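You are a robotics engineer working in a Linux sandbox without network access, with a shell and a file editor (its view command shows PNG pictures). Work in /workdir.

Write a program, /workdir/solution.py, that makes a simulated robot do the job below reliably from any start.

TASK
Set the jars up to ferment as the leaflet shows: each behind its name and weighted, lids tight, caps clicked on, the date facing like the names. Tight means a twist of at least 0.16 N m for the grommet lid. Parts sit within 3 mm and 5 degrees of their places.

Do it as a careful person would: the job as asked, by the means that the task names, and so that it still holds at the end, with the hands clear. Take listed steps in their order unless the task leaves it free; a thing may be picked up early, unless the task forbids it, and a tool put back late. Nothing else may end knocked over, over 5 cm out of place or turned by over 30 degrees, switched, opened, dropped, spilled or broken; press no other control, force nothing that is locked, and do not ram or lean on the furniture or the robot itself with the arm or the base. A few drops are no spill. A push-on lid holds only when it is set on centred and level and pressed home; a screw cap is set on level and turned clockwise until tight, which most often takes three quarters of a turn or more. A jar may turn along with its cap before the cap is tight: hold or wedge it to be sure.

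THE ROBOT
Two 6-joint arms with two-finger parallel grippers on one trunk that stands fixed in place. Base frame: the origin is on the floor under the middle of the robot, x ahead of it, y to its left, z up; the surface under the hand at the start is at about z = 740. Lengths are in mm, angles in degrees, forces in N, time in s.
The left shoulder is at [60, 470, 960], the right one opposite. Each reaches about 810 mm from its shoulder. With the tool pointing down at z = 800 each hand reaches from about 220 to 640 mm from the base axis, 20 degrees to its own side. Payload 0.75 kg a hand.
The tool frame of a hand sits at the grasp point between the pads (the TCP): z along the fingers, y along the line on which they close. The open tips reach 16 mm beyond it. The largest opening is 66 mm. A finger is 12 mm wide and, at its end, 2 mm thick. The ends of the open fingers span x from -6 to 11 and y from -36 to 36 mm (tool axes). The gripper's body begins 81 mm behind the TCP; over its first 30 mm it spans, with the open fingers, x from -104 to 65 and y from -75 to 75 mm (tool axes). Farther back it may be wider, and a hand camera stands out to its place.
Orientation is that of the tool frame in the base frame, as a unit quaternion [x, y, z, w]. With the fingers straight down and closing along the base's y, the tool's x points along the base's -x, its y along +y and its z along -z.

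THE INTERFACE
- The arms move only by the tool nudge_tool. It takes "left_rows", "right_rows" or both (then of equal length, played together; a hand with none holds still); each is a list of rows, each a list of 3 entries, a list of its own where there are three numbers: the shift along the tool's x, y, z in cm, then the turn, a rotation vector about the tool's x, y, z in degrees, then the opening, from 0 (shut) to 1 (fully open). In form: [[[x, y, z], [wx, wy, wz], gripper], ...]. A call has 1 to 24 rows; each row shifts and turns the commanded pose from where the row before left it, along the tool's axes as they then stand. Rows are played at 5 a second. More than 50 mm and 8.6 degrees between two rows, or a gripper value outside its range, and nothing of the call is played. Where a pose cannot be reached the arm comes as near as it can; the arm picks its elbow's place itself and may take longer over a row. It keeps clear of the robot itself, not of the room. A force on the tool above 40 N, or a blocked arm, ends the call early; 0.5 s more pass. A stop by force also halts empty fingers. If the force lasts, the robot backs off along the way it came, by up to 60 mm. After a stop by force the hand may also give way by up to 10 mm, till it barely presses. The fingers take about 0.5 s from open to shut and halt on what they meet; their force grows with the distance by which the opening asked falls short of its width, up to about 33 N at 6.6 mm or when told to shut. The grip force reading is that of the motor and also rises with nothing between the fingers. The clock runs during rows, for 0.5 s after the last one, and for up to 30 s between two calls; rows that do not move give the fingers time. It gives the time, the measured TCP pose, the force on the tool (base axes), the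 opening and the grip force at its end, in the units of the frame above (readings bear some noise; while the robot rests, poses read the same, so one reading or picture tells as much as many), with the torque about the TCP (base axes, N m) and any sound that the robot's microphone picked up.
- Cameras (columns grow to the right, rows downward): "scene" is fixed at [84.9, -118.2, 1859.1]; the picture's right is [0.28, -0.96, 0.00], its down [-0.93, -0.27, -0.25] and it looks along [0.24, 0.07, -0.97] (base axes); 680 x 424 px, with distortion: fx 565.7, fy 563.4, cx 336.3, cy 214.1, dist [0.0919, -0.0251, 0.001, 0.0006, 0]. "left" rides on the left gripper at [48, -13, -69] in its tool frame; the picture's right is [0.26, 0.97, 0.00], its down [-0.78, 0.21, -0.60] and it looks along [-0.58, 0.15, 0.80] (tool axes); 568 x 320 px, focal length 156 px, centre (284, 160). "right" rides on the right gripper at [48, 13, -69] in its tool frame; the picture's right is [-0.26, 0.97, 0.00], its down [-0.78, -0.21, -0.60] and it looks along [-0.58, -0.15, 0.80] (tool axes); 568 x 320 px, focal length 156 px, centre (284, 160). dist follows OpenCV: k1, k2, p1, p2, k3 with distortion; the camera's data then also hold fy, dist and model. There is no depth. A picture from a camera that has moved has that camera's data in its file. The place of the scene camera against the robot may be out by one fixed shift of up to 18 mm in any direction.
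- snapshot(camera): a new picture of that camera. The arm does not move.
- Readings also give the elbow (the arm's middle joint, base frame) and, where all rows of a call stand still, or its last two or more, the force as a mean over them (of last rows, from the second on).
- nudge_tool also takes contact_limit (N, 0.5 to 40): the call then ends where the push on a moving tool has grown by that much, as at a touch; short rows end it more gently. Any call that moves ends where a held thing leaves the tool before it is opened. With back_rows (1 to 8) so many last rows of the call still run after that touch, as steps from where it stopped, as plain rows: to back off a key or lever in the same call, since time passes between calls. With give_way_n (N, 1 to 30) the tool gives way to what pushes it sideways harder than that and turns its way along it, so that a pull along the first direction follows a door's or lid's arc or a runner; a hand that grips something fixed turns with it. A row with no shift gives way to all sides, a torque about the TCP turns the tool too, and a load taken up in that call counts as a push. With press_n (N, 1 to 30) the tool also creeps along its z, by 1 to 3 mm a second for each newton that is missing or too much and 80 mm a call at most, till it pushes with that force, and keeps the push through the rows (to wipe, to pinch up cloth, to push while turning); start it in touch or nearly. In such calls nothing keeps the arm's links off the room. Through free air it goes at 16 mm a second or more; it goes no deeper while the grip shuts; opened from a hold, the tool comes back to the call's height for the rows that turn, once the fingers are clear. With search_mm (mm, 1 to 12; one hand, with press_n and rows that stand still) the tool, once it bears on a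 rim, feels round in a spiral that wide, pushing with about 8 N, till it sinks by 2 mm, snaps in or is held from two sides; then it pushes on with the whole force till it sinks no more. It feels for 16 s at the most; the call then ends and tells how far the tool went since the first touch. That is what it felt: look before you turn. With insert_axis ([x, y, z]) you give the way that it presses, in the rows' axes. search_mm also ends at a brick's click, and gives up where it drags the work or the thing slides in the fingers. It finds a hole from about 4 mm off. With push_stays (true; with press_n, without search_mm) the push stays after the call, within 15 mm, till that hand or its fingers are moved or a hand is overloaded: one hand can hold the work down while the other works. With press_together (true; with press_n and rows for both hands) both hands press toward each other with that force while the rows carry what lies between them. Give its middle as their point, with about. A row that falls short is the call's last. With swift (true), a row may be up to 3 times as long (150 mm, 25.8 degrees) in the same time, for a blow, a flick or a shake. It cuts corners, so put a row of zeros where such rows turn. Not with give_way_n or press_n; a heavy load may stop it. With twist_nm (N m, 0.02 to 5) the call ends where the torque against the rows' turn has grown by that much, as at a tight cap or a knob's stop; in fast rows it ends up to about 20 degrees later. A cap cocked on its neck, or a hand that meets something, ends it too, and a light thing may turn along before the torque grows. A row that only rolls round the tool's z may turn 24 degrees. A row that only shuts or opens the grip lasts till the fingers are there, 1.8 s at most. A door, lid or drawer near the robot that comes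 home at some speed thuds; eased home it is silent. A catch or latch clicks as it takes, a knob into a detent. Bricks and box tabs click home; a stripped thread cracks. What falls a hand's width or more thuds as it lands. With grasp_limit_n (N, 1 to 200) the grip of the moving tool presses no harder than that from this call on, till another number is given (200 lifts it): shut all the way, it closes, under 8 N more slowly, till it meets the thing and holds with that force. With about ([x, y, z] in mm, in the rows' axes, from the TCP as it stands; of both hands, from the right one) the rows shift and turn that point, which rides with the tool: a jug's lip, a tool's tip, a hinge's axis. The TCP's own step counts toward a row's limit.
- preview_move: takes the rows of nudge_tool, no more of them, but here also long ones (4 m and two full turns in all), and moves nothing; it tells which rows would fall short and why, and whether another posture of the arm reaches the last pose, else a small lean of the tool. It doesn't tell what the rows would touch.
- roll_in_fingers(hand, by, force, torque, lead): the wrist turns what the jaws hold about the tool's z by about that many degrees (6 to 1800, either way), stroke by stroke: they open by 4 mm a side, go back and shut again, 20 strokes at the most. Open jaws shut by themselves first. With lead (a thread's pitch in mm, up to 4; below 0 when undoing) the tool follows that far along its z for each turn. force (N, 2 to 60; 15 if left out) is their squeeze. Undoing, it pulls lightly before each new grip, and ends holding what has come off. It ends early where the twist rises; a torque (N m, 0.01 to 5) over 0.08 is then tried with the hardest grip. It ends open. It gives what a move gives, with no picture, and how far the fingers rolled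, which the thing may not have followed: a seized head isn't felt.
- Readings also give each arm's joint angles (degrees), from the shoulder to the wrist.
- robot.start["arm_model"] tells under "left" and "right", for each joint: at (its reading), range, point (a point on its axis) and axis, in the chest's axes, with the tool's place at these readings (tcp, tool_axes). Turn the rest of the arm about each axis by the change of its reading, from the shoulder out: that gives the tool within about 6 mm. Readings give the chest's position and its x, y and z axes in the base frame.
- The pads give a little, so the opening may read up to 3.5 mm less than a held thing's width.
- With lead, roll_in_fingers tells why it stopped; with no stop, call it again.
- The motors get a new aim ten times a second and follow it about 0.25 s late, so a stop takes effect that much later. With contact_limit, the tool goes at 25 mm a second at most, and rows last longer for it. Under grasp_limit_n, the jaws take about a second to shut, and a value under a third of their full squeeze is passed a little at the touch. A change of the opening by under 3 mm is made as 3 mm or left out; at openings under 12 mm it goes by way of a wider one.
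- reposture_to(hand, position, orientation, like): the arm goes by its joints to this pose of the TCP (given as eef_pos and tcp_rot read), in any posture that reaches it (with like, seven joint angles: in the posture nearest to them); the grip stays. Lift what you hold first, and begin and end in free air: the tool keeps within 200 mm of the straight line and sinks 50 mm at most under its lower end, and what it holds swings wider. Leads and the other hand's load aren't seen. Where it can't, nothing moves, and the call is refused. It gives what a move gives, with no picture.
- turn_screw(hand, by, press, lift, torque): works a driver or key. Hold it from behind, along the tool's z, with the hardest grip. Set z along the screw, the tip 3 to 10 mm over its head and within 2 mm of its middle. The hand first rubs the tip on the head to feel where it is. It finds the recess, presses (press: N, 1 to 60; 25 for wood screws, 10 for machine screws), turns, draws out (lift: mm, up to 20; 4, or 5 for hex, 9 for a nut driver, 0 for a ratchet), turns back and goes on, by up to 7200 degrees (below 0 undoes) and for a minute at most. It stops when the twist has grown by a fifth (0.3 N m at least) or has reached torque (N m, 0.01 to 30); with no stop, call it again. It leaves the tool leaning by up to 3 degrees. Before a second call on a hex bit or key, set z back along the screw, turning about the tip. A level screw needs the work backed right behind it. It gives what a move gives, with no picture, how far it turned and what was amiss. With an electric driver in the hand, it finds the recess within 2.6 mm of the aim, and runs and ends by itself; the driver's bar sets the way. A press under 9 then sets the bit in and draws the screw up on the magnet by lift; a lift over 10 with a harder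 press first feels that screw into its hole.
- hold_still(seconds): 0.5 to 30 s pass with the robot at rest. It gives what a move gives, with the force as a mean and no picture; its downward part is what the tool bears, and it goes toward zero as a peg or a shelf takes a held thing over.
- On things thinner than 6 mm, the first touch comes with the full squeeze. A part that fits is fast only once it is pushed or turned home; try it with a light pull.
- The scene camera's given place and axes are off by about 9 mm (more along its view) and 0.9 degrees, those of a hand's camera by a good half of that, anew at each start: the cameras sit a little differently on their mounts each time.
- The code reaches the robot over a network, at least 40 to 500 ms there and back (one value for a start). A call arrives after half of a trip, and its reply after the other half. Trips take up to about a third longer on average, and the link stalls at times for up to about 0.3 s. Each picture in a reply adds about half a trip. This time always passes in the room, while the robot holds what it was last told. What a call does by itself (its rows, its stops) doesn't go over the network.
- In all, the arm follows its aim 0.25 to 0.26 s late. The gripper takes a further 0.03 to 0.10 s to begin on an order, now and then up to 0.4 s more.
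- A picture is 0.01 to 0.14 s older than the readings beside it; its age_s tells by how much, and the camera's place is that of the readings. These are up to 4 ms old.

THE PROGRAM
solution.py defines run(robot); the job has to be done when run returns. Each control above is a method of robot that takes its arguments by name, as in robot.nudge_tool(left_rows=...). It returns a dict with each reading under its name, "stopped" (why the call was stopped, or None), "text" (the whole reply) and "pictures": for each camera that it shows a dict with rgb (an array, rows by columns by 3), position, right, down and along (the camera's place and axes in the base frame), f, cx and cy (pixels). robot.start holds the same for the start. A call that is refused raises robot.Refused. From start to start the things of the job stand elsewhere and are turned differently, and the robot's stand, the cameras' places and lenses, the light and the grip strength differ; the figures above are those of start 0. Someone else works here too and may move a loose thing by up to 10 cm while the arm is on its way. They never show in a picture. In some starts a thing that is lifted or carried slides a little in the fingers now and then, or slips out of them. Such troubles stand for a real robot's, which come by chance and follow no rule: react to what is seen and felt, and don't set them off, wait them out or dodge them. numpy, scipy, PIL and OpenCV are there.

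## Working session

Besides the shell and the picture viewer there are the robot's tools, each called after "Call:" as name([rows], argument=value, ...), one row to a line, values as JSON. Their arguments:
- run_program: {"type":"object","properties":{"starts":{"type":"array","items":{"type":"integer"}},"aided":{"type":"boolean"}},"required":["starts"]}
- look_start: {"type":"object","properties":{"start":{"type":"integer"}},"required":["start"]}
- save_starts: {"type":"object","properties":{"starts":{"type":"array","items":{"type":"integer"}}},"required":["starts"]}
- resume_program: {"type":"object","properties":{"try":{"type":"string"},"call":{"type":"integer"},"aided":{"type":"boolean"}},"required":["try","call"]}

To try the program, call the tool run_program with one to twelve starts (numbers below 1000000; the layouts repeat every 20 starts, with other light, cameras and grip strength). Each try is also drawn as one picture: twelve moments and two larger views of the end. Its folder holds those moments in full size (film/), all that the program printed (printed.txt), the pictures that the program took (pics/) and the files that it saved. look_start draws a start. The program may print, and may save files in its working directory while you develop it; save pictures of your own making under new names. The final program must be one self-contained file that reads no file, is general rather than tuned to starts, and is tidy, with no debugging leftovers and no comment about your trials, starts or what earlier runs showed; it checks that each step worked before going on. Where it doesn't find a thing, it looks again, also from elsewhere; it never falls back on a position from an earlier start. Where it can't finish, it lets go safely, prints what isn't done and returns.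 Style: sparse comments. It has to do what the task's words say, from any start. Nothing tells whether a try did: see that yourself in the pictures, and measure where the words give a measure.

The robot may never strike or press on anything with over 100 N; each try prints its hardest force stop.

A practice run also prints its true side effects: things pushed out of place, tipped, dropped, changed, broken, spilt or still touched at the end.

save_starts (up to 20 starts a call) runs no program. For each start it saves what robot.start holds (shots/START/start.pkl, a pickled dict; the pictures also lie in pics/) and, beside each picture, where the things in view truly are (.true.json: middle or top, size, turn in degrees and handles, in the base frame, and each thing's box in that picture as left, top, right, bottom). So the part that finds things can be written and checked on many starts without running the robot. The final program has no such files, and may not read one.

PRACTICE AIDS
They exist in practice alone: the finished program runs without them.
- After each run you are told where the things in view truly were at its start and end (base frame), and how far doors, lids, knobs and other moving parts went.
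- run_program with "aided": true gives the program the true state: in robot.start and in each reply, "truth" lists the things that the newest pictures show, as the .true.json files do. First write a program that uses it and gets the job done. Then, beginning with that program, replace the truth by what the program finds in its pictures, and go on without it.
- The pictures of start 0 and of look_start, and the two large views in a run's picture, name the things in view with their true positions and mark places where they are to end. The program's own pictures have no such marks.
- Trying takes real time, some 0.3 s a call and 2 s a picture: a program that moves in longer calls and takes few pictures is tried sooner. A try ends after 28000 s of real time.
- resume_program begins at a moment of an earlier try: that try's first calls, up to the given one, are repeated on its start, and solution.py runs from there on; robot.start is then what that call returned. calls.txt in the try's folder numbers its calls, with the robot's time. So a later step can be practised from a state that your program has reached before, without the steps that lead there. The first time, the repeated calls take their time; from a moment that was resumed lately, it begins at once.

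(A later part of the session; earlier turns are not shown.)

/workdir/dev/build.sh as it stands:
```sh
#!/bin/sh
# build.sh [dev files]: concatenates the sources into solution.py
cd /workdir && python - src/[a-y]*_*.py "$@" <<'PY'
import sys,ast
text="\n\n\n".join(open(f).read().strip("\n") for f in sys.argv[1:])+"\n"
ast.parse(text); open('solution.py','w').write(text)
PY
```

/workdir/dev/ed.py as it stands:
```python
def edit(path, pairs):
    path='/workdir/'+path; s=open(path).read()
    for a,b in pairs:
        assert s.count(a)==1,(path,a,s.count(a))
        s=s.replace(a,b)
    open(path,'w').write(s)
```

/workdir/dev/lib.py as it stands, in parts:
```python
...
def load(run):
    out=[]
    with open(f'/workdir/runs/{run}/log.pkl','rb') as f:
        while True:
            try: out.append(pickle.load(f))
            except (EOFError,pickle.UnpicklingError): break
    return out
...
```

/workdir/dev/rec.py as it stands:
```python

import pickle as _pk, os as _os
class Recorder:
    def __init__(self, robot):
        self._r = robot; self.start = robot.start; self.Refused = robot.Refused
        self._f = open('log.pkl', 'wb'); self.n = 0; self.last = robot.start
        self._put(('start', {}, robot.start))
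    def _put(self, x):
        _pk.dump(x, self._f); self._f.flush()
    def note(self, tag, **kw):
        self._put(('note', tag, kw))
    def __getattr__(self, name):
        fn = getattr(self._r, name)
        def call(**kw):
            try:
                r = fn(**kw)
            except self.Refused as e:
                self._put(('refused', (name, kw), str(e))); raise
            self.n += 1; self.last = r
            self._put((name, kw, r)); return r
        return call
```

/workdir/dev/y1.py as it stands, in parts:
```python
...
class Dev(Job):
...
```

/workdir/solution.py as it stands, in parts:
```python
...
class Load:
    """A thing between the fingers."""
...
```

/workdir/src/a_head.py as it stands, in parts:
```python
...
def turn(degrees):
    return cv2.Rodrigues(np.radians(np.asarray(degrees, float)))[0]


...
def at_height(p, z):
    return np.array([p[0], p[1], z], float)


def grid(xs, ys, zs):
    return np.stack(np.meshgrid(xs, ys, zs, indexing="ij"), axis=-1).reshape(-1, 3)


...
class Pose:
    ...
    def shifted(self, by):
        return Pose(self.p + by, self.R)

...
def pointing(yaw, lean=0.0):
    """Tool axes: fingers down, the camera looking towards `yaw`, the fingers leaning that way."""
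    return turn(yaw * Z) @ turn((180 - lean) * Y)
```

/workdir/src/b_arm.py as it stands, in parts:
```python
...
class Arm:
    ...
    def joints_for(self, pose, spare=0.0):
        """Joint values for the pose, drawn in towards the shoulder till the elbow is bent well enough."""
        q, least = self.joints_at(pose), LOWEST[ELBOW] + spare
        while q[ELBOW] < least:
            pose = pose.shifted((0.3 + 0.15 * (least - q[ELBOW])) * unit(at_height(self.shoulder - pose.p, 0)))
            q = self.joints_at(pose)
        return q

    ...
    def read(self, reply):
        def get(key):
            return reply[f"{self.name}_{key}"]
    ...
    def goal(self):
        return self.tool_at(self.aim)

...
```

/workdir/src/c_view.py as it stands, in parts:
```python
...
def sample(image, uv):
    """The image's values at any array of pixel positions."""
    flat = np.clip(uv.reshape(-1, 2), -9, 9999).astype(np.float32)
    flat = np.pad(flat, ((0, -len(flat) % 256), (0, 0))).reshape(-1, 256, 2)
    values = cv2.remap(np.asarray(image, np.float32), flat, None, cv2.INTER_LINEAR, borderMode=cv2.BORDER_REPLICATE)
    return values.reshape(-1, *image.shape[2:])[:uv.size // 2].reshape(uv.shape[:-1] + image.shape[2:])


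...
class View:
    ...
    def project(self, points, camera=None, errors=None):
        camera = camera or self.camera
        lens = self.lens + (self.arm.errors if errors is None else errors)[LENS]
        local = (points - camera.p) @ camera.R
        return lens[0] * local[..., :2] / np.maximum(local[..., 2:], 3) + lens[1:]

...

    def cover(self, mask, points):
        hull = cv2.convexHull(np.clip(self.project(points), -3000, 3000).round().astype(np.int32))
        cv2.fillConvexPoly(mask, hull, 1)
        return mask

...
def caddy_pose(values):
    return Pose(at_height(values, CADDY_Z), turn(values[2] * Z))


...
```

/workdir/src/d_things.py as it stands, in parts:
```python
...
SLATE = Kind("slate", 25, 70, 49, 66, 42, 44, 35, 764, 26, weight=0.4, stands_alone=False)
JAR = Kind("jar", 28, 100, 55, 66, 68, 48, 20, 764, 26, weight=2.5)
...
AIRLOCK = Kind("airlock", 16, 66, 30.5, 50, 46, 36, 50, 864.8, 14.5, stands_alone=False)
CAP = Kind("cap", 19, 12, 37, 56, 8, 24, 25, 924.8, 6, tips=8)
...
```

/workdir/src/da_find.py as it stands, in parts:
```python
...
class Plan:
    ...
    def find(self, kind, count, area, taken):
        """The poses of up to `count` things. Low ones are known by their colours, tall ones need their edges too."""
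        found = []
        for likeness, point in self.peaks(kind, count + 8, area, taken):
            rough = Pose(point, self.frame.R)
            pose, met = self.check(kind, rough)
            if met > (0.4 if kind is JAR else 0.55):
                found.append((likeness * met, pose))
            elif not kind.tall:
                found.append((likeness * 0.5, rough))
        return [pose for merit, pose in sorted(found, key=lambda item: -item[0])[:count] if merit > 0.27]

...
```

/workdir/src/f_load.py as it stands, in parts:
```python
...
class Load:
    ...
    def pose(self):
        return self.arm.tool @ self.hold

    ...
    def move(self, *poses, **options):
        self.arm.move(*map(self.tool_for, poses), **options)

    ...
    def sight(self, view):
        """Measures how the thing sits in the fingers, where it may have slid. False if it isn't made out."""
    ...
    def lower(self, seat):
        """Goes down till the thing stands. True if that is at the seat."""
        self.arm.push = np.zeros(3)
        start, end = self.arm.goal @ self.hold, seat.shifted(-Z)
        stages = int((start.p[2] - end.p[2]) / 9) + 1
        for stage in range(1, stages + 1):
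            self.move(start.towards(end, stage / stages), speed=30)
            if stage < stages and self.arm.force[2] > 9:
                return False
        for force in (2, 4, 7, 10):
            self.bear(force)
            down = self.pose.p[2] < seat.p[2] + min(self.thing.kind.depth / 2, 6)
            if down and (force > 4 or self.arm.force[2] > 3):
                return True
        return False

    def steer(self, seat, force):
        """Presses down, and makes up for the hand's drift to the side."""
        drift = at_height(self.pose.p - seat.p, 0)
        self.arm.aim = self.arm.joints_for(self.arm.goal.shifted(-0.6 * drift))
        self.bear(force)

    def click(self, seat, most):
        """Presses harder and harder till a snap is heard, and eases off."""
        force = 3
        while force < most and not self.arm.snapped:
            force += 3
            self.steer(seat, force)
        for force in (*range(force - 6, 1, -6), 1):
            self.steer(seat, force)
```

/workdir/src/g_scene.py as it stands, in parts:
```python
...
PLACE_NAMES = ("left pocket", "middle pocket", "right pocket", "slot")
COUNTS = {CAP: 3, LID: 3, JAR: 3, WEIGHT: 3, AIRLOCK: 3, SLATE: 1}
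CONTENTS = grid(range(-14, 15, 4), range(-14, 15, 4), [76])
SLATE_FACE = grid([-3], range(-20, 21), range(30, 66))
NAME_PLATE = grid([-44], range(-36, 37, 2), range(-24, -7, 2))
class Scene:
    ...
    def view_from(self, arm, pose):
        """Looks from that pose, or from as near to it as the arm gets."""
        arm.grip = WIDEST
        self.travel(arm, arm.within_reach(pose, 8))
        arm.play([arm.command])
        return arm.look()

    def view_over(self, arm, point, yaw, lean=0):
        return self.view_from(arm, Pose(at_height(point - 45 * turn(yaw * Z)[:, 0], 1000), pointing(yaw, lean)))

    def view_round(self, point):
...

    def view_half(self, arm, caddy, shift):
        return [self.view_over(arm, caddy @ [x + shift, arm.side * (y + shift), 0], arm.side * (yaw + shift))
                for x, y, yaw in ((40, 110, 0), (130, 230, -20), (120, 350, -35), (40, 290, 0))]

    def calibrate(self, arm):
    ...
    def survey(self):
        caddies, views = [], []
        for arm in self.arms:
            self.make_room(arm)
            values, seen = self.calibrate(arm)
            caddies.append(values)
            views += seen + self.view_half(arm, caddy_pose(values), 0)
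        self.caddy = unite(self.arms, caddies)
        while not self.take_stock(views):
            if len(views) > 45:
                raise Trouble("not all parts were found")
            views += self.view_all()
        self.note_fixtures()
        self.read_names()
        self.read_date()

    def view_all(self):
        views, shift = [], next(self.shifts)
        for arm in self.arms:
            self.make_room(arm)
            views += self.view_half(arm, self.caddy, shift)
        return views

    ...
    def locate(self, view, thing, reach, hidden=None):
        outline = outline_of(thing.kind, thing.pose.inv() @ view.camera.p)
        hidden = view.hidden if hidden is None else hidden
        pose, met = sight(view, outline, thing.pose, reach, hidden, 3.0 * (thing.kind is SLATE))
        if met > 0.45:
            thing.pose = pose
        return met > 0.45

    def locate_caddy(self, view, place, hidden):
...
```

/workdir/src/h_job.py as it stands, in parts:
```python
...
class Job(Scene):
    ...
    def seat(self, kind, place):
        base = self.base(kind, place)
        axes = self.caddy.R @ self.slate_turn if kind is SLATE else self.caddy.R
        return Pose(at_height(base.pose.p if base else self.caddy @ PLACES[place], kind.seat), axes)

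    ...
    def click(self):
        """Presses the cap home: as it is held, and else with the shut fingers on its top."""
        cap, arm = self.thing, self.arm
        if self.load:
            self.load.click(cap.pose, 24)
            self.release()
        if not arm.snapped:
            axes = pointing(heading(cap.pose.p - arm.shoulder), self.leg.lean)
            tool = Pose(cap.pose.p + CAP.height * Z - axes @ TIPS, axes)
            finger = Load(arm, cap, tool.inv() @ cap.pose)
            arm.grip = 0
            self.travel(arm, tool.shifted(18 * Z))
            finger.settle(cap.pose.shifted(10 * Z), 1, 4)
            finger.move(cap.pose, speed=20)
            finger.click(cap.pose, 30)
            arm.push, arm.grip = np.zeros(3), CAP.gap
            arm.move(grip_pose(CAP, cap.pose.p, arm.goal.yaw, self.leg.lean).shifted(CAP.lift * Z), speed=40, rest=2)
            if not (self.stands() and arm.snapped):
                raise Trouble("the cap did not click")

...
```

```bash
cd /workdir && python - <<'E'
exec(open('/workdir/dev/ed.py').read())
edit('src/da_find.py',[("if met > (0.4 if kind is JAR else 0.55):","if met > {JAR: 0.4, AIRLOCK: 0.45}.get(kind, 0.55):"),("if merit > 0.27]","if merit > 0.25]")])
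edit('src/c_view.py',[('''    def cover(self, mask, points):''','''    def redness(self, points):
        return np.median(sample(self.log, self.project(points)) @ [1, -1, 0])

    def cover(self, mask, points):''')])
edit('src/g_scene.py',[('''SLATE_FACE =''','''CAP_TOP = grid(range(-10, 11, 2), range(-10, 11, 2), [CAP.height])
SLATE_FACE ='''),
('''        pose, met = sight(view, outline, thing.pose, reach, hidden, 3.0 * (thing.kind is SLATE))
        if met > 0.45:
''','''        pose, met = sight(view, outline, thing.pose, reach, hidden, 3.0 * (thing.kind is SLATE))
        if thing.kind is CAP and view.redness(pose @ CAP_TOP) < 0.27:  # a bare airlock has much the same outline
            return False
        if met > 0.45:
'''),
('''    def view_over(self, arm, point, yaw, lean=0):
        return self.view_from(arm, Pose(at_height(point - 45 * turn(yaw * Z)[:, 0], 1000), pointing(yaw, lean)))
''','''    def view_over(self, arm, point, yaw, lean=0, height=VIEW_Z):
        return self.view_from(arm, Pose(at_height(point - 45 * turn(yaw * Z)[:, 0], height), pointing(yaw, lean)))
'''),
('''    def view_half(self, arm, caddy, shift):
        return [self.view_over(arm, caddy @ [x + shift, arm.side * (y + shift), 0], arm.side * (yaw + shift))
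                for x, y, yaw in ((40, 110, 0), (130, 230, -20), (120, 350, -35), (40, 290, 0))]
''','''    def view_half(self, arm, caddy, shift=0, height=VIEW_Z):
        return [self.view_over(arm, caddy @ [x + shift, arm.side * (y + shift), 0], arm.side * (yaw + shift), 0, height)
                for x, y, yaw in ((40, 110, 0), (130, 230, -20), (120, 350, -35), (40, 290, 0))]
'''),
("self.view_half(arm, caddy_pose(values), 0)","self.view_half(arm, caddy_pose(values))"),
("            views += self.view_all()\n","            views += self.view_all(CLOSE_VIEW_Z)\n"),
("    def view_all(self):","    def view_all(self, height=VIEW_Z):"),
("self.view_half(arm, self.caddy, shift)","self.view_half(arm, self.caddy, shift, height)"),
('''COUNTS = {''','''VIEW_Z, CLOSE_VIEW_Z = 1000, 945
COUNTS = {''')])
edit('src/f_load.py',[('''        """Presses harder and harder till a snap is heard, and eases off."""
        force = 3
        while force < most and not self.arm.snapped:
            force += 3
            self.steer(seat, force)
        for force in (*range(force - 6, 1, -6), 1):
''','''        """Presses harder and harder till a snap is heard or the fingers slide, and eases off without lifting."""
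        force = 3
        while force < most and not self.arm.snapped and self.pose.p[2] > seat.p[2] - 3.5:
            force += 3
            self.steer(seat, force)
        slid = max(seat.p[2] - 2 - self.pose.p[2], 0)
        self.arm.aim = self.arm.joints_for(self.arm.goal.shifted(-slid * Z))
        for force in (*np.arange(force - slid - 6, 1, -6), 1):
''')])
edit('src/h_job.py',[("self.load.click(cap.pose, 24)","self.load.click(cap.pose, 15)"),
('''            arm.push, arm.grip = np.zeros(3), CAP.gap
''','''            arm.push = np.zeros(3)
            finger.move(cap.pose.shifted(18 * Z), speed=40)
            arm.grip = CAP.gap
''')])
E
grep -n "== .* cap" runs/031_start122/log.txt runs/031_start133/log.txt runs/031_start109/log.txt runs/029_start104/log.txt; grep -A12 "seated" runs/031_start122/log.txt | tail -16; cat dev/state.py
```

```text
runs/031_start122/log.txt:247:== 751 cap 0
runs/031_start122/log.txt:272:== 815 cap 1
runs/031_start122/log.txt:318:== 952 cap 2
runs/031_start133/log.txt:216:== 645 cap 0
runs/031_start133/log.txt:237:== 704 cap 1
runs/031_start133/log.txt:253:== 737 cap 2
runs/031_start109/log.txt:239:== 739 cap 0
runs/031_start109/log.txt:254:== 766 cap 1
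runs/031_start109/log.txt:269:== 798 cap 2
runs/029_start104/log.txt:237:== 704 cap 0
runs/029_start104/log.txt:258:== 742 cap 1
runs/029_start104/log.txt:277:== 779 cap 2
== 952 cap 2
  952 grasp cap right lean 0 at [ 304.1 -467.1  754. ] to [ 346.6 -199.   924.8] trim [ 0.5  2.7 -2.7 -0.5  2.4  0.4]
   957 locate cap 0.93 moved [-0.7 -1.1] e-t [-0.8 -0.1  0. ] tilt 0
   961 locate cap 0.84 moved [0.4 0.2] e-t [-0.4  0.1  0. ] tilt 0
   hold [-0.8  0.  19.3] open 36.9
   968 held True shift [0.1 0.1 1.4] turn [-0.3  0.  -0. ] e-t [-2.2 -0.   0.9] tilt 2 est 2.7
--
   983 seated [1.7 2.  1.2] F [0.8 1.2 5.4] e-t [-2.1 -0.7 -0. ] tilt 9
    press 6 [ 0.3  0.7 -0.3] [ 1.3  0.8 11. ] False
    press 9 [-0.8 -0.3 -1.5] [ 1.8  1.7 12.7] True
    press 3 [-0.9 -0.4 -1.5] [ 0.3 -0.6  6.7] True
    press 1 [-0.9 -0.4 -1.4] [ 0.  -0.1  4.9] True
   let go at [-0.9 -0.4 -1.4] F [ 0.  -0.1  4.9]
   991 locate cap 0.98 moved [0.5 0.7] e-t [-2.2 -0.1  0.8] tilt 0
DONE
real 1959 calls 992
import sys,pickle
sys.path.insert(0,'/workdir/dev')
from lib import load
S=[r for n,t,r in load(sys.argv[1]) if n=='note' and t=='state' and r['n']==int(sys.argv[2])][-1]
open('/workdir/dev/_state.py','w').write('\nSTATE=%r\n'%pickle.dumps(S))
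```

```bash
cd /workdir && cat > dev/y5.py <<'E'
_click=Load.click
Load.click=lambda self,seat,most:_click(self,seat,3 if most==15 else most)
_stock=Dev.take_stock
Dev.take_stock=lambda self,views:_stock(self,views) and len(views)>25
E
dev/build.sh dev/rec.py dev/y1.py dev/y5.py && python -c "import ast;ast.parse(open('solution.py').read())"
```

```text
(no output)
```

Call:
run_program(starts=[1011,1035,133,109,104,122,1005,1016], aided=true)

```text
start 1011: the program ran to its end; ended at 1442 s after 948 calls; force stops 0; side effects: none; picture: runs/038_start1011/film.png
truly, at the start (base frame, mm): chili jar middle [435.0, 335.0, 804.0], turned -90.0 degrees; glass weight middle [290.0, 420.0, 765.0], turned -90.0 degrees; airlock middle [455.0, -170.0, 791.0], turned -90.0 degrees; mustard green jar middle [435.0, 245.0, 804.0], turned -90.0 degrees; glass weight middle [290.0, 340.0, 765.0], turned -90.0 degrees; airlock middle [455.0, -240.0, 791.0], turned -90.0 degrees; carrot jar middle [439.0, 413.0, 804.0], turned -2.0 degrees; glass weight middle [290.0, 260.0, 765.0], turned -90.0 degrees; airlock middle [455.0, -310.0, 791.0], turned -90.0 degrees; date slate middle [350.0, -205.0, 789.0], turned -90.0 degrees; grommet lid middle [462.0, 131.0, 767.0], turned -57.0 degrees; dust cap middle [255.0, -170.0, 760.0], turned -90.0 degrees; grommet lid middle [464.0, 39.0, 767.0], turned 114.0 degrees; dust cap middle [255.0, -245.0, 760.0], turned -90.0 degrees; grommet lid middle [445.0, -50.0, 767.0], turned -90.0 degrees; dust cap middle [257.0, -346.0, 760.0], turned 32.0 degrees
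truly, at the end (base frame, mm): chili jar middle [299.0, 150.0, 814.0], turned 85.0 degrees; glass weight middle [300.0, 149.0, 851.0], turned 77.0 degrees; airlock middle [299.0, 150.0, 898.0], turned -31.0 degrees; mustard green jar middle [299.0, 50.0, 814.0], turned -128.0 degrees; glass weight middle [300.0, 52.0, 851.0], turned -145.0 degrees; airlock middle [299.0, 50.0, 898.0], turned -70.0 degrees; carrot jar middle [300.0, -49.0, 814.0], turned -67.0 degrees; glass weight middle [298.0, -49.0, 851.0], turned -135.0 degrees; airlock middle [300.0, -49.0, 898.0], turned -81.0 degrees; date slate middle [344.0, 0.0, 799.0], turned -90.0 degrees; grommet lid middle [299.0, 150.0, 866.0], turned 119.0 degrees; dust cap middle [299.0, 150.0, 930.0], turned -175.0 degrees; grommet lid middle [299.0, 50.0, 866.0], turned 64.0 degrees; dust cap middle [299.0, 50.0, 930.0], turned -122.0 degrees; grommet lid middle [300.0, -49.0, 866.0], turned -56.0 degrees; dust cap middle [300.0, -49.0, 930.0], turned 57.0 degrees
341 the lid is not where it was.

start 1035: the program ran to its end; ended at 2099 s after 1389 calls; force stops 0; side effects: none; picture: runs/038_start1035/film.png
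truly, at the start (base frame, mm): chili jar middle [535.0, 185.0, 804.0], turned -90.0 degrees; glass weight middle [407.0, 286.0, 765.0], turned -111.0 degrees; airlock middle [555.0, -320.0, 791.0], turned -90.0 degrees; mustard green jar middle [520.0, 105.0, 804.0], turned 105.0 degrees; glass weight middle [390.0, 190.0, 765.0], turned -90.0 degrees; airlock middle [555.0, -390.0, 791.0], turned -90.0 degrees; carrot jar middle [535.0, 275.0, 804.0], turned -90.0 degrees; glass weight middle [383.0, 91.0, 765.0], turned 147.0 degrees; airlock middle [555.0, -460.0, 791.0], turned -90.0 degrees; date slate middle [450.0, -355.0, 789.0], turned -90.0 degrees; grommet lid middle [545.0, 0.0, 767.0], turned -90.0 degrees; dust cap middle [371.0, -307.0, 760.0], turned 146.0 degrees; grommet lid middle [534.0, -79.0, 767.0], turned 8.0 degrees; dust cap middle [355.0, -395.0, 760.0], turned -90.0 degrees; grommet lid middle [550.0, -223.0, 767.0], turned 22.0 degrees; dust cap middle [363.0, -496.0, 760.0], turned -61.0 degrees
truly, at the end (base frame, mm): chili jar middle [400.0, -1.0, 814.0], turned -155.0 degrees; glass weight middle [401.0, -2.0, 851.0], turned -179.0 degrees; airlock middle [400.0, -1.0, 898.0], turned -40.0 degrees; mustard green jar middle [400.0, -100.0, 814.0], turned -79.0 degrees; glass weight middle [401.0, -101.0, 851.0], turned 167.0 degrees; airlock middle [400.0, -100.0, 898.0], turned -96.0 degrees; carrot jar middle [399.0, -200.0, 814.0], turned -154.0 degrees; glass weight middle [399.0, -200.0, 851.0], turned 148.0 degrees; airlock middle [399.0, -200.0, 898.0], turned -54.0 degrees; date slate middle [445.0, -151.0, 799.0], turned -90.0 degrees; grommet lid middle [400.0, -1.0, 866.0], turned -145.0 degrees; dust cap middle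 [400.0, -1.0, 930.0], turned 171.0 degrees; grommet lid middle [400.0, -100.0, 866.0], turned -58.0 degrees; dust cap middle [400.0, -100.0, 930.0], turned -57.0 degrees; grommet lid middle [399.0, -200.0, 866.0], turned -12.0 degrees; dust cap middle [399.0, -200.0, 930.0], turned -18.0 degrees
762 the lid did not go into its seat.

start 133: the program ran to its end; ended at 1507 s after 861 calls; force stops 0; side effects: none; picture: runs/038_start133/film.png
truly, at the start (base frame, mm): chili jar middle [535.0, 335.0, 804.0], turned -90.0 degrees; glass weight middle [390.0, 406.0, 765.0], turned 55.0 degrees; airlock middle [555.0, -170.0, 791.0], turned -90.0 degrees; mustard green jar middle [535.0, 245.0, 804.0], turned -90.0 degrees; glass weight middle [390.0, 340.0, 765.0], turned -90.0 degrees; airlock middle [555.0, -240.0, 791.0], turned -90.0 degrees; carrot jar middle [535.0, 425.0, 804.0], turned -90.0 degrees; glass weight middle [405.0, 241.0, 765.0], turned 20.0 degrees; airlock middle [555.0, -310.0, 791.0], turned -90.0 degrees; date slate middle [450.0, -205.0, 789.0], turned -90.0 degrees; grommet lid middle [525.0, 131.0, 767.0], turned 32.0 degrees; dust cap middle [355.0, -170.0, 760.0], turned -90.0 degrees; grommet lid middle [536.0, 38.0, 767.0], turned 103.0 degrees; dust cap middle [355.0, -245.0, 760.0], turned -90.0 degrees; grommet lid middle [545.0, -50.0, 767.0], turned -90.0 degrees; dust cap middle [355.0, -320.0, 760.0], turned -90.0 degrees
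truly, at the end (base frame, mm): chili jar middle [400.0, 149.0, 814.0], turned -133.0 degrees; airlock middle [400.0, 149.0, 898.0], turned -30.0 degrees; mustard green jar middle [399.0, 50.0, 814.0], turned 172.0 degrees; airlock middle [399.0, 49.0, 898.0], turned -44.0 degrees; carrot jar middle [400.0, -50.0, 814.0], turned -131.0 degrees; glass weight middle [400.0, -51.0, 851.0], turned -7.0 degrees; airlock middle [400.0, -50.0, 898.0], turned -88.0 degrees; date slate middle [444.0, 0.0, 799.0], turned -90.0 degrees; grommet lid middle [400.0, 149.0, 866.0], turned -11.0 degrees; dust cap middle [400.0, 149.0, 930.0], turned -163.0 degrees; grommet lid middle [399.0, 50.0, 866.0], turned 71.0 degrees; dust cap middle [399.0, 49.0, 930.0], turned -82.0 degrees; grommet lid middle [400.0, -50.0, 866.0], turned -123.0 degrees; dust cap middle [400.0, -50.0, 930.0], turned -65.0 degrees
163 the jar is not where it was.
184 the jar has slid in the fingers.
364 stopped in row 13 (right hand): the held thing left the tool; the commanded pose is now the measured one.

start 109: the program ran to its end; ended at 1689 s after 1227 calls; force stops 0; side effects: none; picture: runs/038_start109/film.png
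truly, at the start (base frame, mm): chili jar middle [535.0, 135.0, 804.0], turned -90.0 degrees; glass weight middle [390.0, 220.0, 765.0], turned -90.0 degrees; airlock middle [555.0, -370.0, 791.0], turned -90.0 degrees; mustard green jar middle [535.0, 45.0, 804.0], turned -90.0 degrees; glass weight middle [390.0, 140.0, 765.0], turned -90.0 degrees; airlock middle [555.0, -440.0, 791.0], turned -90.0 degrees; carrot jar middle [530.0, 245.0, 804.0], turned -97.0 degrees; glass weight middle [390.0, 60.0, 765.0], turned -90.0 degrees; airlock middle [555.0, -510.0, 791.0], turned -90.0 degrees; date slate middle [450.0, -405.0, 789.0], turned -90.0 degrees; grommet lid middle [538.0, -61.0, 767.0], turned -121.0 degrees; dust cap middle [355.0, -370.0, 760.0], turned -90.0 degrees; grommet lid middle [545.0, -150.0, 767.0], turned -90.0 degrees; dust cap middle [355.0, -445.0, 760.0], turned -90.0 degrees; grommet lid middle [545.0, -250.0, 767.0], turned -90.0 degrees; dust cap middle [355.0, -551.0, 760.0], turned -13.0 degrees
truly, at the end (base frame, mm): chili jar middle [401.0, -51.0, 814.0], turned -130.0 degrees; glass weight middle [402.0, -52.0, 851.0], turned -127.0 degrees; airlock middle [401.0, -51.0, 898.0], turned -95.0 degrees; mustard green jar middle [400.0, -151.0, 814.0], turned 164.0 degrees; glass weight middle [400.0, -151.0, 851.0], turned 152.0 degrees; airlock middle [400.0, -151.0, 898.0], turned -50.0 degrees; carrot jar middle [399.0, -251.0, 814.0], turned 52.0 degrees; airlock middle [399.0, -251.0, 898.0], turned -52.0 degrees; date slate middle [443.0, -202.0, 799.0], turned -90.0 degrees; grommet lid middle [401.0, -51.0, 866.0], turned -151.0 degrees; dust cap middle [401.0, -51.0, 930.0], turned -58.0 degrees; grommet lid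 middle [400.0, -151.0, 866.0], turned -169.0 degrees; dust cap middle [400.0, -151.0, 930.0], turned -51.0 degrees; grommet lid middle [399.0, -251.0, 866.0], turned 94.0 degrees; dust cap middle [399.0, -251.0, 930.0], turned 36.0 degrees; jar caddy middle [407.0, -151.0, 772.0], turned -90.0 degrees
217 the jar is not where it was.
235 the jar is not where it was.

start 104: the program ran to its end; ended at 1578 s after 881 calls; force stops 0; side effects: none; picture: runs/038_start104/film.png
truly, at the start (base frame, mm): chili jar middle [535.0, 235.0, 804.0], turned -90.0 degrees; glass weight middle [390.0, 320.0, 765.0], turned -90.0 degrees; airlock middle [555.0, -270.0, 791.0], turned -90.0 degrees; mustard green jar middle [532.0, 128.0, 804.0], turned 71.0 degrees; glass weight middle [390.0, 240.0, 765.0], turned -90.0 degrees; airlock middle [555.0, -340.0, 791.0], turned -90.0 degrees; carrot jar middle [535.0, 325.0, 804.0], turned -90.0 degrees; glass weight middle [390.0, 160.0, 765.0], turned -90.0 degrees; airlock middle [555.0, -410.0, 791.0], turned -90.0 degrees; date slate middle [450.0, -305.0, 789.0], turned -90.0 degrees; grommet lid middle [545.0, 50.0, 767.0], turned -90.0 degrees; dust cap middle [364.0, -282.0, 760.0], turned -18.0 degrees; grommet lid middle [545.0, -50.0, 767.0], turned -90.0 degrees; dust cap middle [355.0, -345.0, 760.0], turned -90.0 degrees; grommet lid middle [545.0, -150.0, 767.0], turned -90.0 degrees; dust cap middle [355.0, -420.0, 760.0], turned -90.0 degrees
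truly, at the end (base frame, mm): chili jar middle [399.0, 49.0, 814.0], turned -134.0 degrees; glass weight middle [397.0, 48.0, 851.0], turned -138.0 degrees; airlock middle [399.0, 49.0, 898.0], turned -43.0 degrees; mustard green jar middle [400.0, -51.0, 814.0], turned -44.0 degrees; glass weight middle [399.0, -51.0, 851.0], turned 154.0 degrees; airlock middle [400.0, -51.0, 898.0], turned -83.0 degrees; carrot jar middle [400.0, -151.0, 814.0], turned 180.0 degrees; glass weight middle [402.0, -151.0, 851.0], turned -77.0 degrees; airlock middle [400.0, -151.0, 898.0], turned -56.0 degrees; grommet lid middle [399.0, 49.0, 866.0], turned -138.0 degrees; dust cap middle [399.0, 49.0, 930.0], turned -23.0 degrees; grommet lid middle [400.0, -51.0, 866.0], turned -162.0 degrees; dust cap middle [400.0, -51.0, 930.0], turned -62.0 degrees; grommet lid middle [400.0, -151.0, 866.0], turned 130.0 degrees; dust cap middle [400.0, -151.0, 930.0], turned -57.0 degrees
463 the lid is not where it was.

start 122: the program ran to its end; ended at 1291 s after 836 calls; force stops 0; side effects: none; picture: runs/038_start122/film.png
truly, at the start (base frame, mm): chili jar middle [499.0, 194.0, 804.0], turned -155.0 degrees; glass weight middle [340.0, 270.0, 765.0], turned -90.0 degrees; airlock middle [505.0, -320.0, 791.0], turned -90.0 degrees; mustard green jar middle [485.0, 95.0, 804.0], turned -90.0 degrees; glass weight middle [340.0, 190.0, 765.0], turned -90.0 degrees; airlock middle [505.0, -390.0, 791.0], turned -90.0 degrees; carrot jar middle [485.0, 275.0, 804.0], turned -90.0 degrees; glass weight middle [340.0, 110.0, 765.0], turned -90.0 degrees; airlock middle [505.0, -460.0, 791.0], turned -90.0 degrees; date slate middle [400.0, -355.0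, 789.0], turned -90.0 degrees; grommet lid middle [495.0, 0.0, 767.0], turned -90.0 degrees; dust cap middle [310.0, -309.0, 760.0], turned 31.0 degrees; grommet lid middle [508.0, -98.0, 767.0], turned -15.0 degrees; dust cap middle [305.0, -395.0, 760.0], turned -90.0 degrees; grommet lid middle [480.0, -214.0, 767.0], turned -41.0 degrees; dust cap middle [305.0, -470.0, 760.0], turned -90.0 degrees
truly, at the end (base frame, mm): chili jar middle [349.0, -1.0, 814.0], turned 98.0 degrees; glass weight middle [350.0, -1.0, 851.0], turned 163.0 degrees; airlock middle [349.0, 0.0, 898.0], turned -36.0 degrees; mustard green jar middle [350.0, -101.0, 814.0], turned -93.0 degrees; glass weight middle [351.0, -101.0, 851.0], turned -121.0 degrees; airlock middle [351.0, -101.0, 898.0], turned -85.0 degrees; carrot jar middle [350.0, -201.0, 814.0], turned -157.0 degrees; glass weight middle [348.0, -202.0, 851.0], turned -129.0 degrees; airlock middle [350.0, -201.0, 898.0], turned -48.0 degrees; date slate middle [394.0, -151.0, 799.0], turned -90.0 degrees; grommet lid middle [349.0, -1.0, 866.0], turned 152.0 degrees; dust cap middle [349.0, 0.0, 930.0], turned 57.0 degrees; grommet lid middle [350.0, -101.0, 866.0], turned -34.0 degrees; dust cap middle [351.0, -101.0, 930.0], turned -55.0 degrees; grommet lid middle [350.0, -201.0, 866.0], turned -70.0 degrees; dust cap middle [350.0, -201.0, 930.0], turned -48.0 degrees
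524 stopped in row 4 (left hand): the held thing left the tool; the commanded pose is now the measured one.

start 1005: the program ran to its end; ended at 1329 s after 760 calls; force stops 0; side effects: none; picture: runs/038_start1005/film.png
truly, at the start (base frame, mm): chili jar middle [453.0, 297.0, 804.0], turned 73.0 degrees; glass weight middle [283.0, 386.0, 765.0], turned 152.0 degrees; airlock middle [455.0, -220.0, 791.0], turned -90.0 degrees; mustard green jar middle [435.0, 195.0, 804.0], turned -90.0 degrees; glass weight middle [287.0, 276.0, 765.0], turned 8.0 degrees; airlock middle [455.0, -290.0, 791.0], turned -90.0 degrees; carrot jar middle [435.0, 375.0, 804.0], turned -90.0 degrees; glass weight middle [290.0, 210.0, 765.0], turned -90.0 degrees; airlock middle [455.0, -360.0, 791.0], turned -90.0 degrees; date slate middle [350.0, -255.0, 789.0], turned -90.0 degrees; grommet lid middle [445.0, 100.0, 767.0], turned -90.0 degrees; dust cap middle [255.0, -220.0, 760.0], turned -90.0 degrees; grommet lid middle [426.0, 17.0, 767.0], turned 10.0 degrees; dust cap middle [255.0, -295.0, 760.0], turned -90.0 degrees; grommet lid middle [445.0, -100.0, 767.0], turned -90.0 degrees; dust cap middle [265.0, -401.0, 760.0], turned -78.0 degrees
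truly, at the end (base frame, mm): chili jar middle [299.0, 99.0, 814.0], turned 15.0 degrees; glass weight middle [298.0, 99.0, 851.0], turned 90.0 degrees; airlock middle [299.0, 99.0, 898.0], turned -26.0 degrees; mustard green jar middle [299.0, -1.0, 814.0], turned -133.0 degrees; airlock middle [300.0, -1.0, 898.0], turned -76.0 degrees; carrot jar middle [300.0, -99.0, 814.0], turned -180.0 degrees; glass weight middle [299.0, -97.0, 851.0], turned -127.0 degrees; airlock middle [301.0, -99.0, 898.0], turned -78.0 degrees; date slate middle [345.0, -50.0, 799.0], turned -90.0 degrees; grommet lid middle [299.0, 99.0, 866.0], turned -142.0 degrees; dust cap middle [299.0, 99.0, 930.0], turned -120.0 degrees; grommet lid middle [299.0, -1.0, 866.0], turned -29.0 degrees; dust cap middle [300.0, -1.0, 930.0], turned -69.0 degrees; grommet lid middle [300.0, -99.0, 866.0], turned -89.0 degrees; dust cap middle [301.0, -99.0, 930.0], turned -40.0 degrees
298 the lid is not where it was.

start 1016: the program ran to its end; ended at 1896 s after 1493 calls; force stops 1, the hardest at 40 N; side effects: none; picture: runs/038_start1016/film.png
truly, at the start (base frame, mm): chili jar middle [435.0, 185.0, 804.0], turned -90.0 degrees; glass weight middle [290.0, 270.0, 765.0], turned -90.0 degrees; airlock middle [455.0, -320.0, 791.0], turned -90.0 degrees; mustard green jar middle [435.0, 95.0, 804.0], turned -90.0 degrees; glass weight middle [290.0, 190.0, 765.0], turned -90.0 degrees; airlock middle [455.0, -390.0, 791.0], turned -90.0 degrees; carrot jar middle [435.0, 275.0, 804.0], turned -90.0 degrees; glass weight middle [290.0, 110.0, 765.0], turned -90.0 degrees; airlock middle [455.0, -460.0, 791.0], turned -90.0 degrees; date slate middle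 [350.0, -355.0, 789.0], turned -90.0 degrees; grommet lid middle [463.0, -19.0, 767.0], turned -128.0 degrees; dust cap middle [255.0, -320.0, 760.0], turned -90.0 degrees; grommet lid middle [462.0, -149.0, 767.0], turned -54.0 degrees; dust cap middle [255.0, -395.0, 760.0], turned -90.0 degrees; grommet lid middle [448.0, -253.0, 767.0], turned -28.0 degrees; dust cap middle [258.0, -486.0, 760.0], turned 45.0 degrees
truly, at the end (base frame, mm): chili jar middle [301.0, 1.0, 814.0], turned -134.0 degrees; glass weight middle [301.0, -1.0, 851.0], turned -131.0 degrees; airlock middle [301.0, 1.0, 898.0], turned -77.0 degrees; mustard green jar middle [300.0, -99.0, 814.0], turned -112.0 degrees; glass weight middle [301.0, -100.0, 851.0], turned -121.0 degrees; airlock middle [300.0, -99.0, 898.0], turned -88.0 degrees; carrot jar middle [300.0, -199.0, 814.0], turned -161.0 degrees; glass weight middle [300.0, -199.0, 851.0], turned -86.0 degrees; airlock middle [300.0, -199.0, 898.0], turned -35.0 degrees; date slate middle [345.0, -150.0, 799.0], turned -90.0 degrees; grommet lid middle [301.0, 1.0, 866.0], turned -143.0 degrees; dust cap middle [301.0, 1.0, 930.0], turned -64.0 degrees; grommet lid middle [300.0, -99.0, 866.0], turned -67.0 degrees; dust cap middle [300.0, -99.0, 930.0], turned -54.0 degrees; grommet lid middle [300.0, -199.0, 866.0], turned -164.0 degrees; dust cap middle [300.0, -199.0, 930.0], turned 94.0 degrees
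861 the lid did not go into its seat.
1158 the cap is not where it was.
1379 the cap did not go into its seat.
1391 stopped in row 2 (right hand): the force on the tool passed its limit at 40 N (the readings are from after the stop); the commanded pose is now the measured one.
```

```bash
cd /workdir && for r in 1011 133 109; do echo "#### $r"; grep -E "^found|^caddy" runs/038_start$r/log.txt | cut -c1-200 | grep found; sed -n '/== .* cap 0/,$p' runs/038_start$r/log.txt | grep -E "==|press|locate cap|!!" | cut -c1-120 | head -60; done
```

```text
#### 1011
found cap:0.5 cap:1.0 cap:1.2 lid:0.6 lid:1.4 lid:1.1 jar:0.5 jar:0.2 jar:0.6 weight:0.8 weight:0.3 weight:1.1 airlock:1.0 airlock:1.3 airlock:2.1 slate:0.4 [20.2, 31.22, 56.38]
found cap:0.9 cap:0.7 cap:1.6 lid:0.6 lid:0.5 lid:1.0 jar:0.1 jar:0.2 jar:0.3 weight:0.3 weight:0.3 weight:1.3 airlock:0.8 airlock:1.2 airlock:1.0 slate:0.6 [20.33, 31.23, 55.76]
== 789 cap 0
   793 locate cap 0.76 moved [ 0.6 -1.3] e-t [ 0.6 -0.6  0. ] tilt 0
   795 locate cap 0.88 moved [-0.  -0.1] e-t [ 0.6 -0.7  0. ] tilt 0
   813 locate cap 0.81 moved [-1.1  0.2] e-t [-0.9 -0.2  0. ] tilt 0
   820 locate cap 0.90 moved [-0.2  0.5] e-t [-1.1  0.3  0. ] tilt 0
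   822 locate cap 0.86 moved [0.1 0.2] e-t [-1.   0.5  0. ] tilt 0
    press 1 [ 0.1 -0.6  0.1] [-1.  -0.5  8.1] False
   842 locate cap 0.98 moved [-0.2  0.6] e-t [ 0.1  0.6 -0.2] tilt 0
    press 6 [0.4 0.  0.2] [ 0.1 -1.1 11.8] False
    press 9 [ 0.5  1.1 -0.1] [ 0.9 -0.8 13.2] False
    press 12 [-0.1  1.9 -0.8] [-0.6  0.3 17.3] False
    press 15 [-0.1  2.1 -0.8] [-1.   0.5 19.9] True
    press 9 [ 0.   1.4 -1.2] [-1.2  1.6 13.3] True
    press 3 [ 0.8 -1.3 -0.8] [-0.2  2.5  9.3] True
    press 1 [ 0.4 -1.2 -0.8] [0.3 1.6 9.8] True
   855 locate cap 0.93 moved [-0.3  0.3] e-t [-0.2  0.9  0.8] tilt 0
== 855 cap 1
   860 locate cap 0.95 moved [ 0.1 -1.6] e-t [ 0.4 -0.7  0. ] tilt 0
   864 locate cap 0.95 moved [0.3 0.3] e-t [ 0.7 -0.4  0. ] tilt 0
    press 1 [ 1.2  0.8 -1. ] [1.2 1.5 5.7] False
   889 locate cap 0.93 moved [-0.4  0.2] e-t [-1.  -0.6 -0.2] tilt 0
    press 6 [ 0.9 -0.9  0.4] [ 1.4  3.7 13.2] False
    press 9 [ 0.2 -2.6  0.3] [-1.1 -2.7 13.9] False
    press 12 [ 0.6 -1.2  0.1] [ 1.1  1.7 18.7] False
    press 15 [ 0.2 -2.9 -0.4] [-1.4 -3.3 20.6] True
    press 9 [ 1.1 -0.3 -0.6] [-1.8 -4.5 14.4] True
    press 3 [1.8 2.8 0.2] [ 0.9  1.7 11. ] True
    press 1 [1.5 2.4 0.2] [1.6 1.6 8.7] True
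   902 locate cap 0.95 moved [-0.1  0.7] e-t [-1.1  0.1  0.8] tilt 0
== 902 cap 2
   906 locate cap 0.84 moved [-0.1 -1.8] e-t [ 0.1 -0.3  0. ] tilt 0
   909 locate cap 0.84 moved [ 0.1 -0. ] e-t [ 0.2 -0.3  0. ] tilt 0
    press 1 [-0.1 -0.3 -0.8] [-0.7 -0.5  5.8] False
   933 locate cap 0.91 moved [-0.7  0.6] e-t [-1.  -0.3 -0.2] tilt 0
    press 6 [ 0.5  0.1 -0.4] [ 0.8  1.  12.6] False
    press 9 [ 0.4 -0.  -0.5] [ 1.7  1.  15.3] False
    press 12 [-0.2 -1.  -0.5] [ 0.7  1.  15.6] False
    press 15 [-0.2 -1.  -1.5] [-0.5  0.  18.1] True
    press 9 [ 0.  -0.7 -1.4] [ 1.   1.6 14.3] True
    press 3 [-0.5 -0.7 -1.2] [ 0.1 -1.1  5.2] True
    press 1 [-0.7 -0.5 -1.2] [-1.3 -4.1  2.9] True
   947 locate cap 0.88 moved [0.1 0. ] e-t [-0.9 -0.3  0.8] tilt 0
#### 133
found cap:0.7 cap:1.0 cap:1.3 lid:2.1 lid:1.2 lid:1.6 jar:1.2 jar:1.7 jar:0.6 weight:0.4 weight:0.6 weight:0.3 airlock:1.2 airlock:1.6 airlock:1.9 slate:0.3 [19.78, 28.91, 53.95]
found cap:0.9 cap:1.3 cap:1.3 lid:1.0 lid:1.2 lid:1.7 jar:1.0 jar:1.7 jar:0.4 weight:0.4 weight:0.4 weight:0.8 airlock:1.4 airlock:1.7 airlock:1.6 slate:0.4 [19.9, 28.57, 54.8]
== 713 cap 0
   717 locate cap 0.93 moved [ 0.4 -0.7] e-t [0.  0.5 0. ] tilt 0
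   719 locate cap 0.95 moved [-0. -0.] e-t [0.  0.5 0. ] tilt 0
   738 locate cap 0.95 moved [-0.1 -0. ] e-t [-0.4  0.5  0. ] tilt 0
   744 locate cap 0.90 moved [-0.9  1.6] e-t [-1.3  2.1  0. ] tilt 0
   746 locate cap 0.86 moved [-0.2 -0. ] e-t [-1.4  2.1  0. ] tilt 0
    press 1 [ 0.4 -0.8 -0.1] [-0.8  1.4  5.8] False
   773 locate cap 0.88 moved [-0.5  0. ] e-t [ 0.4 -0.2 -0.2] tilt 0
    press 6 [-0.7 -1.3  2.9] [-0.2 -1.2 13.8] True
    press 1 [-0.1 -1.9  3.3] [-0.5 -0.8  9.6] True
   781 locate cap 0.90 moved [0.5 0. ] e-t [-0.1 -0.2  0.8] tilt 0
== 781 cap 1
   785 locate cap 0.95 moved [ 0.7 -0. ] e-t [0.3 0.8 0. ] tilt 0
   787 locate cap 0.97 moved [-0.3 -0.2] e-t [0.  0.6 0. ] tilt 0
    press 1 [ 0.1  0.8 -1.6] [1.3 2.7 7. ] False
   808 locate cap 0.95 moved [ 0.1 -0.6] e-t [ 1.3  0.  -0.2] tilt 0
    press 6 [-1.6  0.4  0.8] [ 2.3  2.5 12.4] False
    press 9 [-2.  -0.6  1.1] [-0.3 -1.2 13.7] False
    press 12 [-1.8 -0.9  0.7] [-0.6  2.4 18.8] True
    press 6 [-0.5  1.   0.6] [ 0.2  2.4 11.5] True
    press 1 [-0.5  1.1  0.9] [-5.2 -3.8  2.9] True
   819 locate cap 0.95 moved [-0.  -0.3] e-t [ 1.3 -0.3  0.8] tilt 0
== 819 cap 2
   822 locate cap 0.88 moved [ 0.6 -1.3] e-t [-0.1 -0.1  0. ] tilt 0
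   824 locate cap 0.91 moved [0.3 0.2] e-t [0.2 0.  0. ] tilt 0
    press 1 [-0.4 -0.8  0.5] [-3.4 -3.4  3.4] False
   849 locate cap 0.91 moved [-0.4 -0.2] e-t [ 1.4 -0.5 -0.2] tilt 0
    press 6 [ 0.7  0.9 -0.7] [1.5 2.6 9.5] False
    press 9 [ 0.3 -0.1 -0.6] [-0.6  0.9 11.2] False
    press 12 [ 0.6  0.4 -1.6] [ 1.7  2.6 16.6] True
    press 6 [-0.8 -0.6 -1.3] [-0.9 -0.6  8.1] True
    press 1 [-1.3 -1.1 -1. ] [-2.5 -2.4  0.5] True
   860 locate cap 0.95 moved [ 0.1 -0.6] e-t [ 1.4 -1.   0.8] tilt 0
#### 109
found cap:0.3 cap:0.8 cap:0.6 lid:1.0 lid:1.2 lid:1.9 jar:1.3 jar:0.9 jar:1.5 weight:0.5 weight:0.6 weight:0.3 airlock:0.9 airlock:0.4 airlock:0.7 slate:1.7 [19.96, 29.64, 53.44]
found cap:0.7 cap:1.2 cap:0.6 lid:0.8 lid:1.6 lid:1.2 jar:1.0 jar:1.0 jar:1.5 weight:0.6 weight:0.5 weight:0.6 airlock:0.9 airlock:0.4 airlock:0.5 slate:1.5 [19.41, 29.82, 53.33]
== 1104 cap 0
   1107 locate cap 0.84 moved [-1.2 -2. ] e-t [-0.8 -0.9  0. ] tilt 0
   1109 locate cap 0.88 moved [0.2 0.2] e-t [-0.7 -0.7  0. ] tilt 0
    press 1 [ 0.2 -0.4 -0.6] [-3.6 -3.2  2.9] False
   1134 locate cap 0.89 moved [-0.6 -0.2] e-t [-0.8  0.3 -0.2] tilt 0
    press 6 [0.7 0.  0.5] [ 2.   3.  11.4] False
    press 9 [ 0.2 -0.6  0.1] [-1.7 -1.5 10.3] False
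    press 12 [ 0.2 -0.5 -0.7] [ 0.4  0.3 13.4] True
    press 6 [ 0.4  0.3 -0.8] [1.5 2.  7.9] True
    press 1 [-0.3 -0.3 -0.6] [-0.3 -0.8  1.4] True
   1147 locate cap 0.89 moved [-0.6 -0.2] e-t [-1.4  0.1  0.8] tilt 0
== 1147 cap 1
   1151 locate cap 0.84 moved [-1.1 -0.8] e-t [-0.5 -0.5  0. ] tilt 0
   1153 locate cap 0.84 moved [-0.2 -0.1] e-t [-0.7 -0.6  0. ] tilt 0
    press 1 [-0.5  0.1 -0.8] [ 0.1 -0.7  6.2] False
   1175 locate cap 0.93 moved [0.3 0.4] e-t [ 0.3  0.4 -0.2] tilt 0
    press 6 [-1.   0.5 -0.1] [-0.8 -1.   9.6] False
    press 9 [-0.7  0.7 -0.4] [ 1.   1.6 14.3] False
    press 12 [-0.2  0.7 -1. ] [ 2.5  2.9 15.9] True
    press 6 [-0.3  0.7 -0.8] [-0.5  0.5  9.9] True
    press 1 [-0.   0.6 -0.7] [0.4 1.2 5.8] True
   1187 locate cap 0.91 moved [0. 0.] e-t [-0.7  0.5  0.8] tilt 0
== 1187 cap 2
   1191 locate cap 0.80 moved [-0.4 -0.4] e-t [ 0.1 -0.1  0. ] tilt 0
   1193 locate cap 0.89 moved [0.1 0.2] e-t [0.2 0.  0. ] tilt 0
    press 1 [-0.7 -0.4 -0.8] [-1.2 -1.7  6.2] False
   1215 locate cap 0.91 moved [0.1 0.1] e-t [ 0.5 -0.5 -0.2] tilt 0
    press 6 [-0.9 -0.6 -0.4] [-1.6 -1.4 12. ] False
    press 9 [-0.7 -0.4 -0.5] [-2.8  0.1 15.6] False
    press 12 [-1.1 -0.6 -1.2] [-0.6 -0.9 18.1] True
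    press 6 [-0.6 -0.4 -1. ] [-2.  -0.8 13.1] True
    press 1 [-0.2 -0.  -0.9] [-1.5 -0.7  6.6] True
   1226 locate cap 0.89 moved [-0.1  0.2] e-t [ 0.3 -0.3  0.8] tilt 0
```

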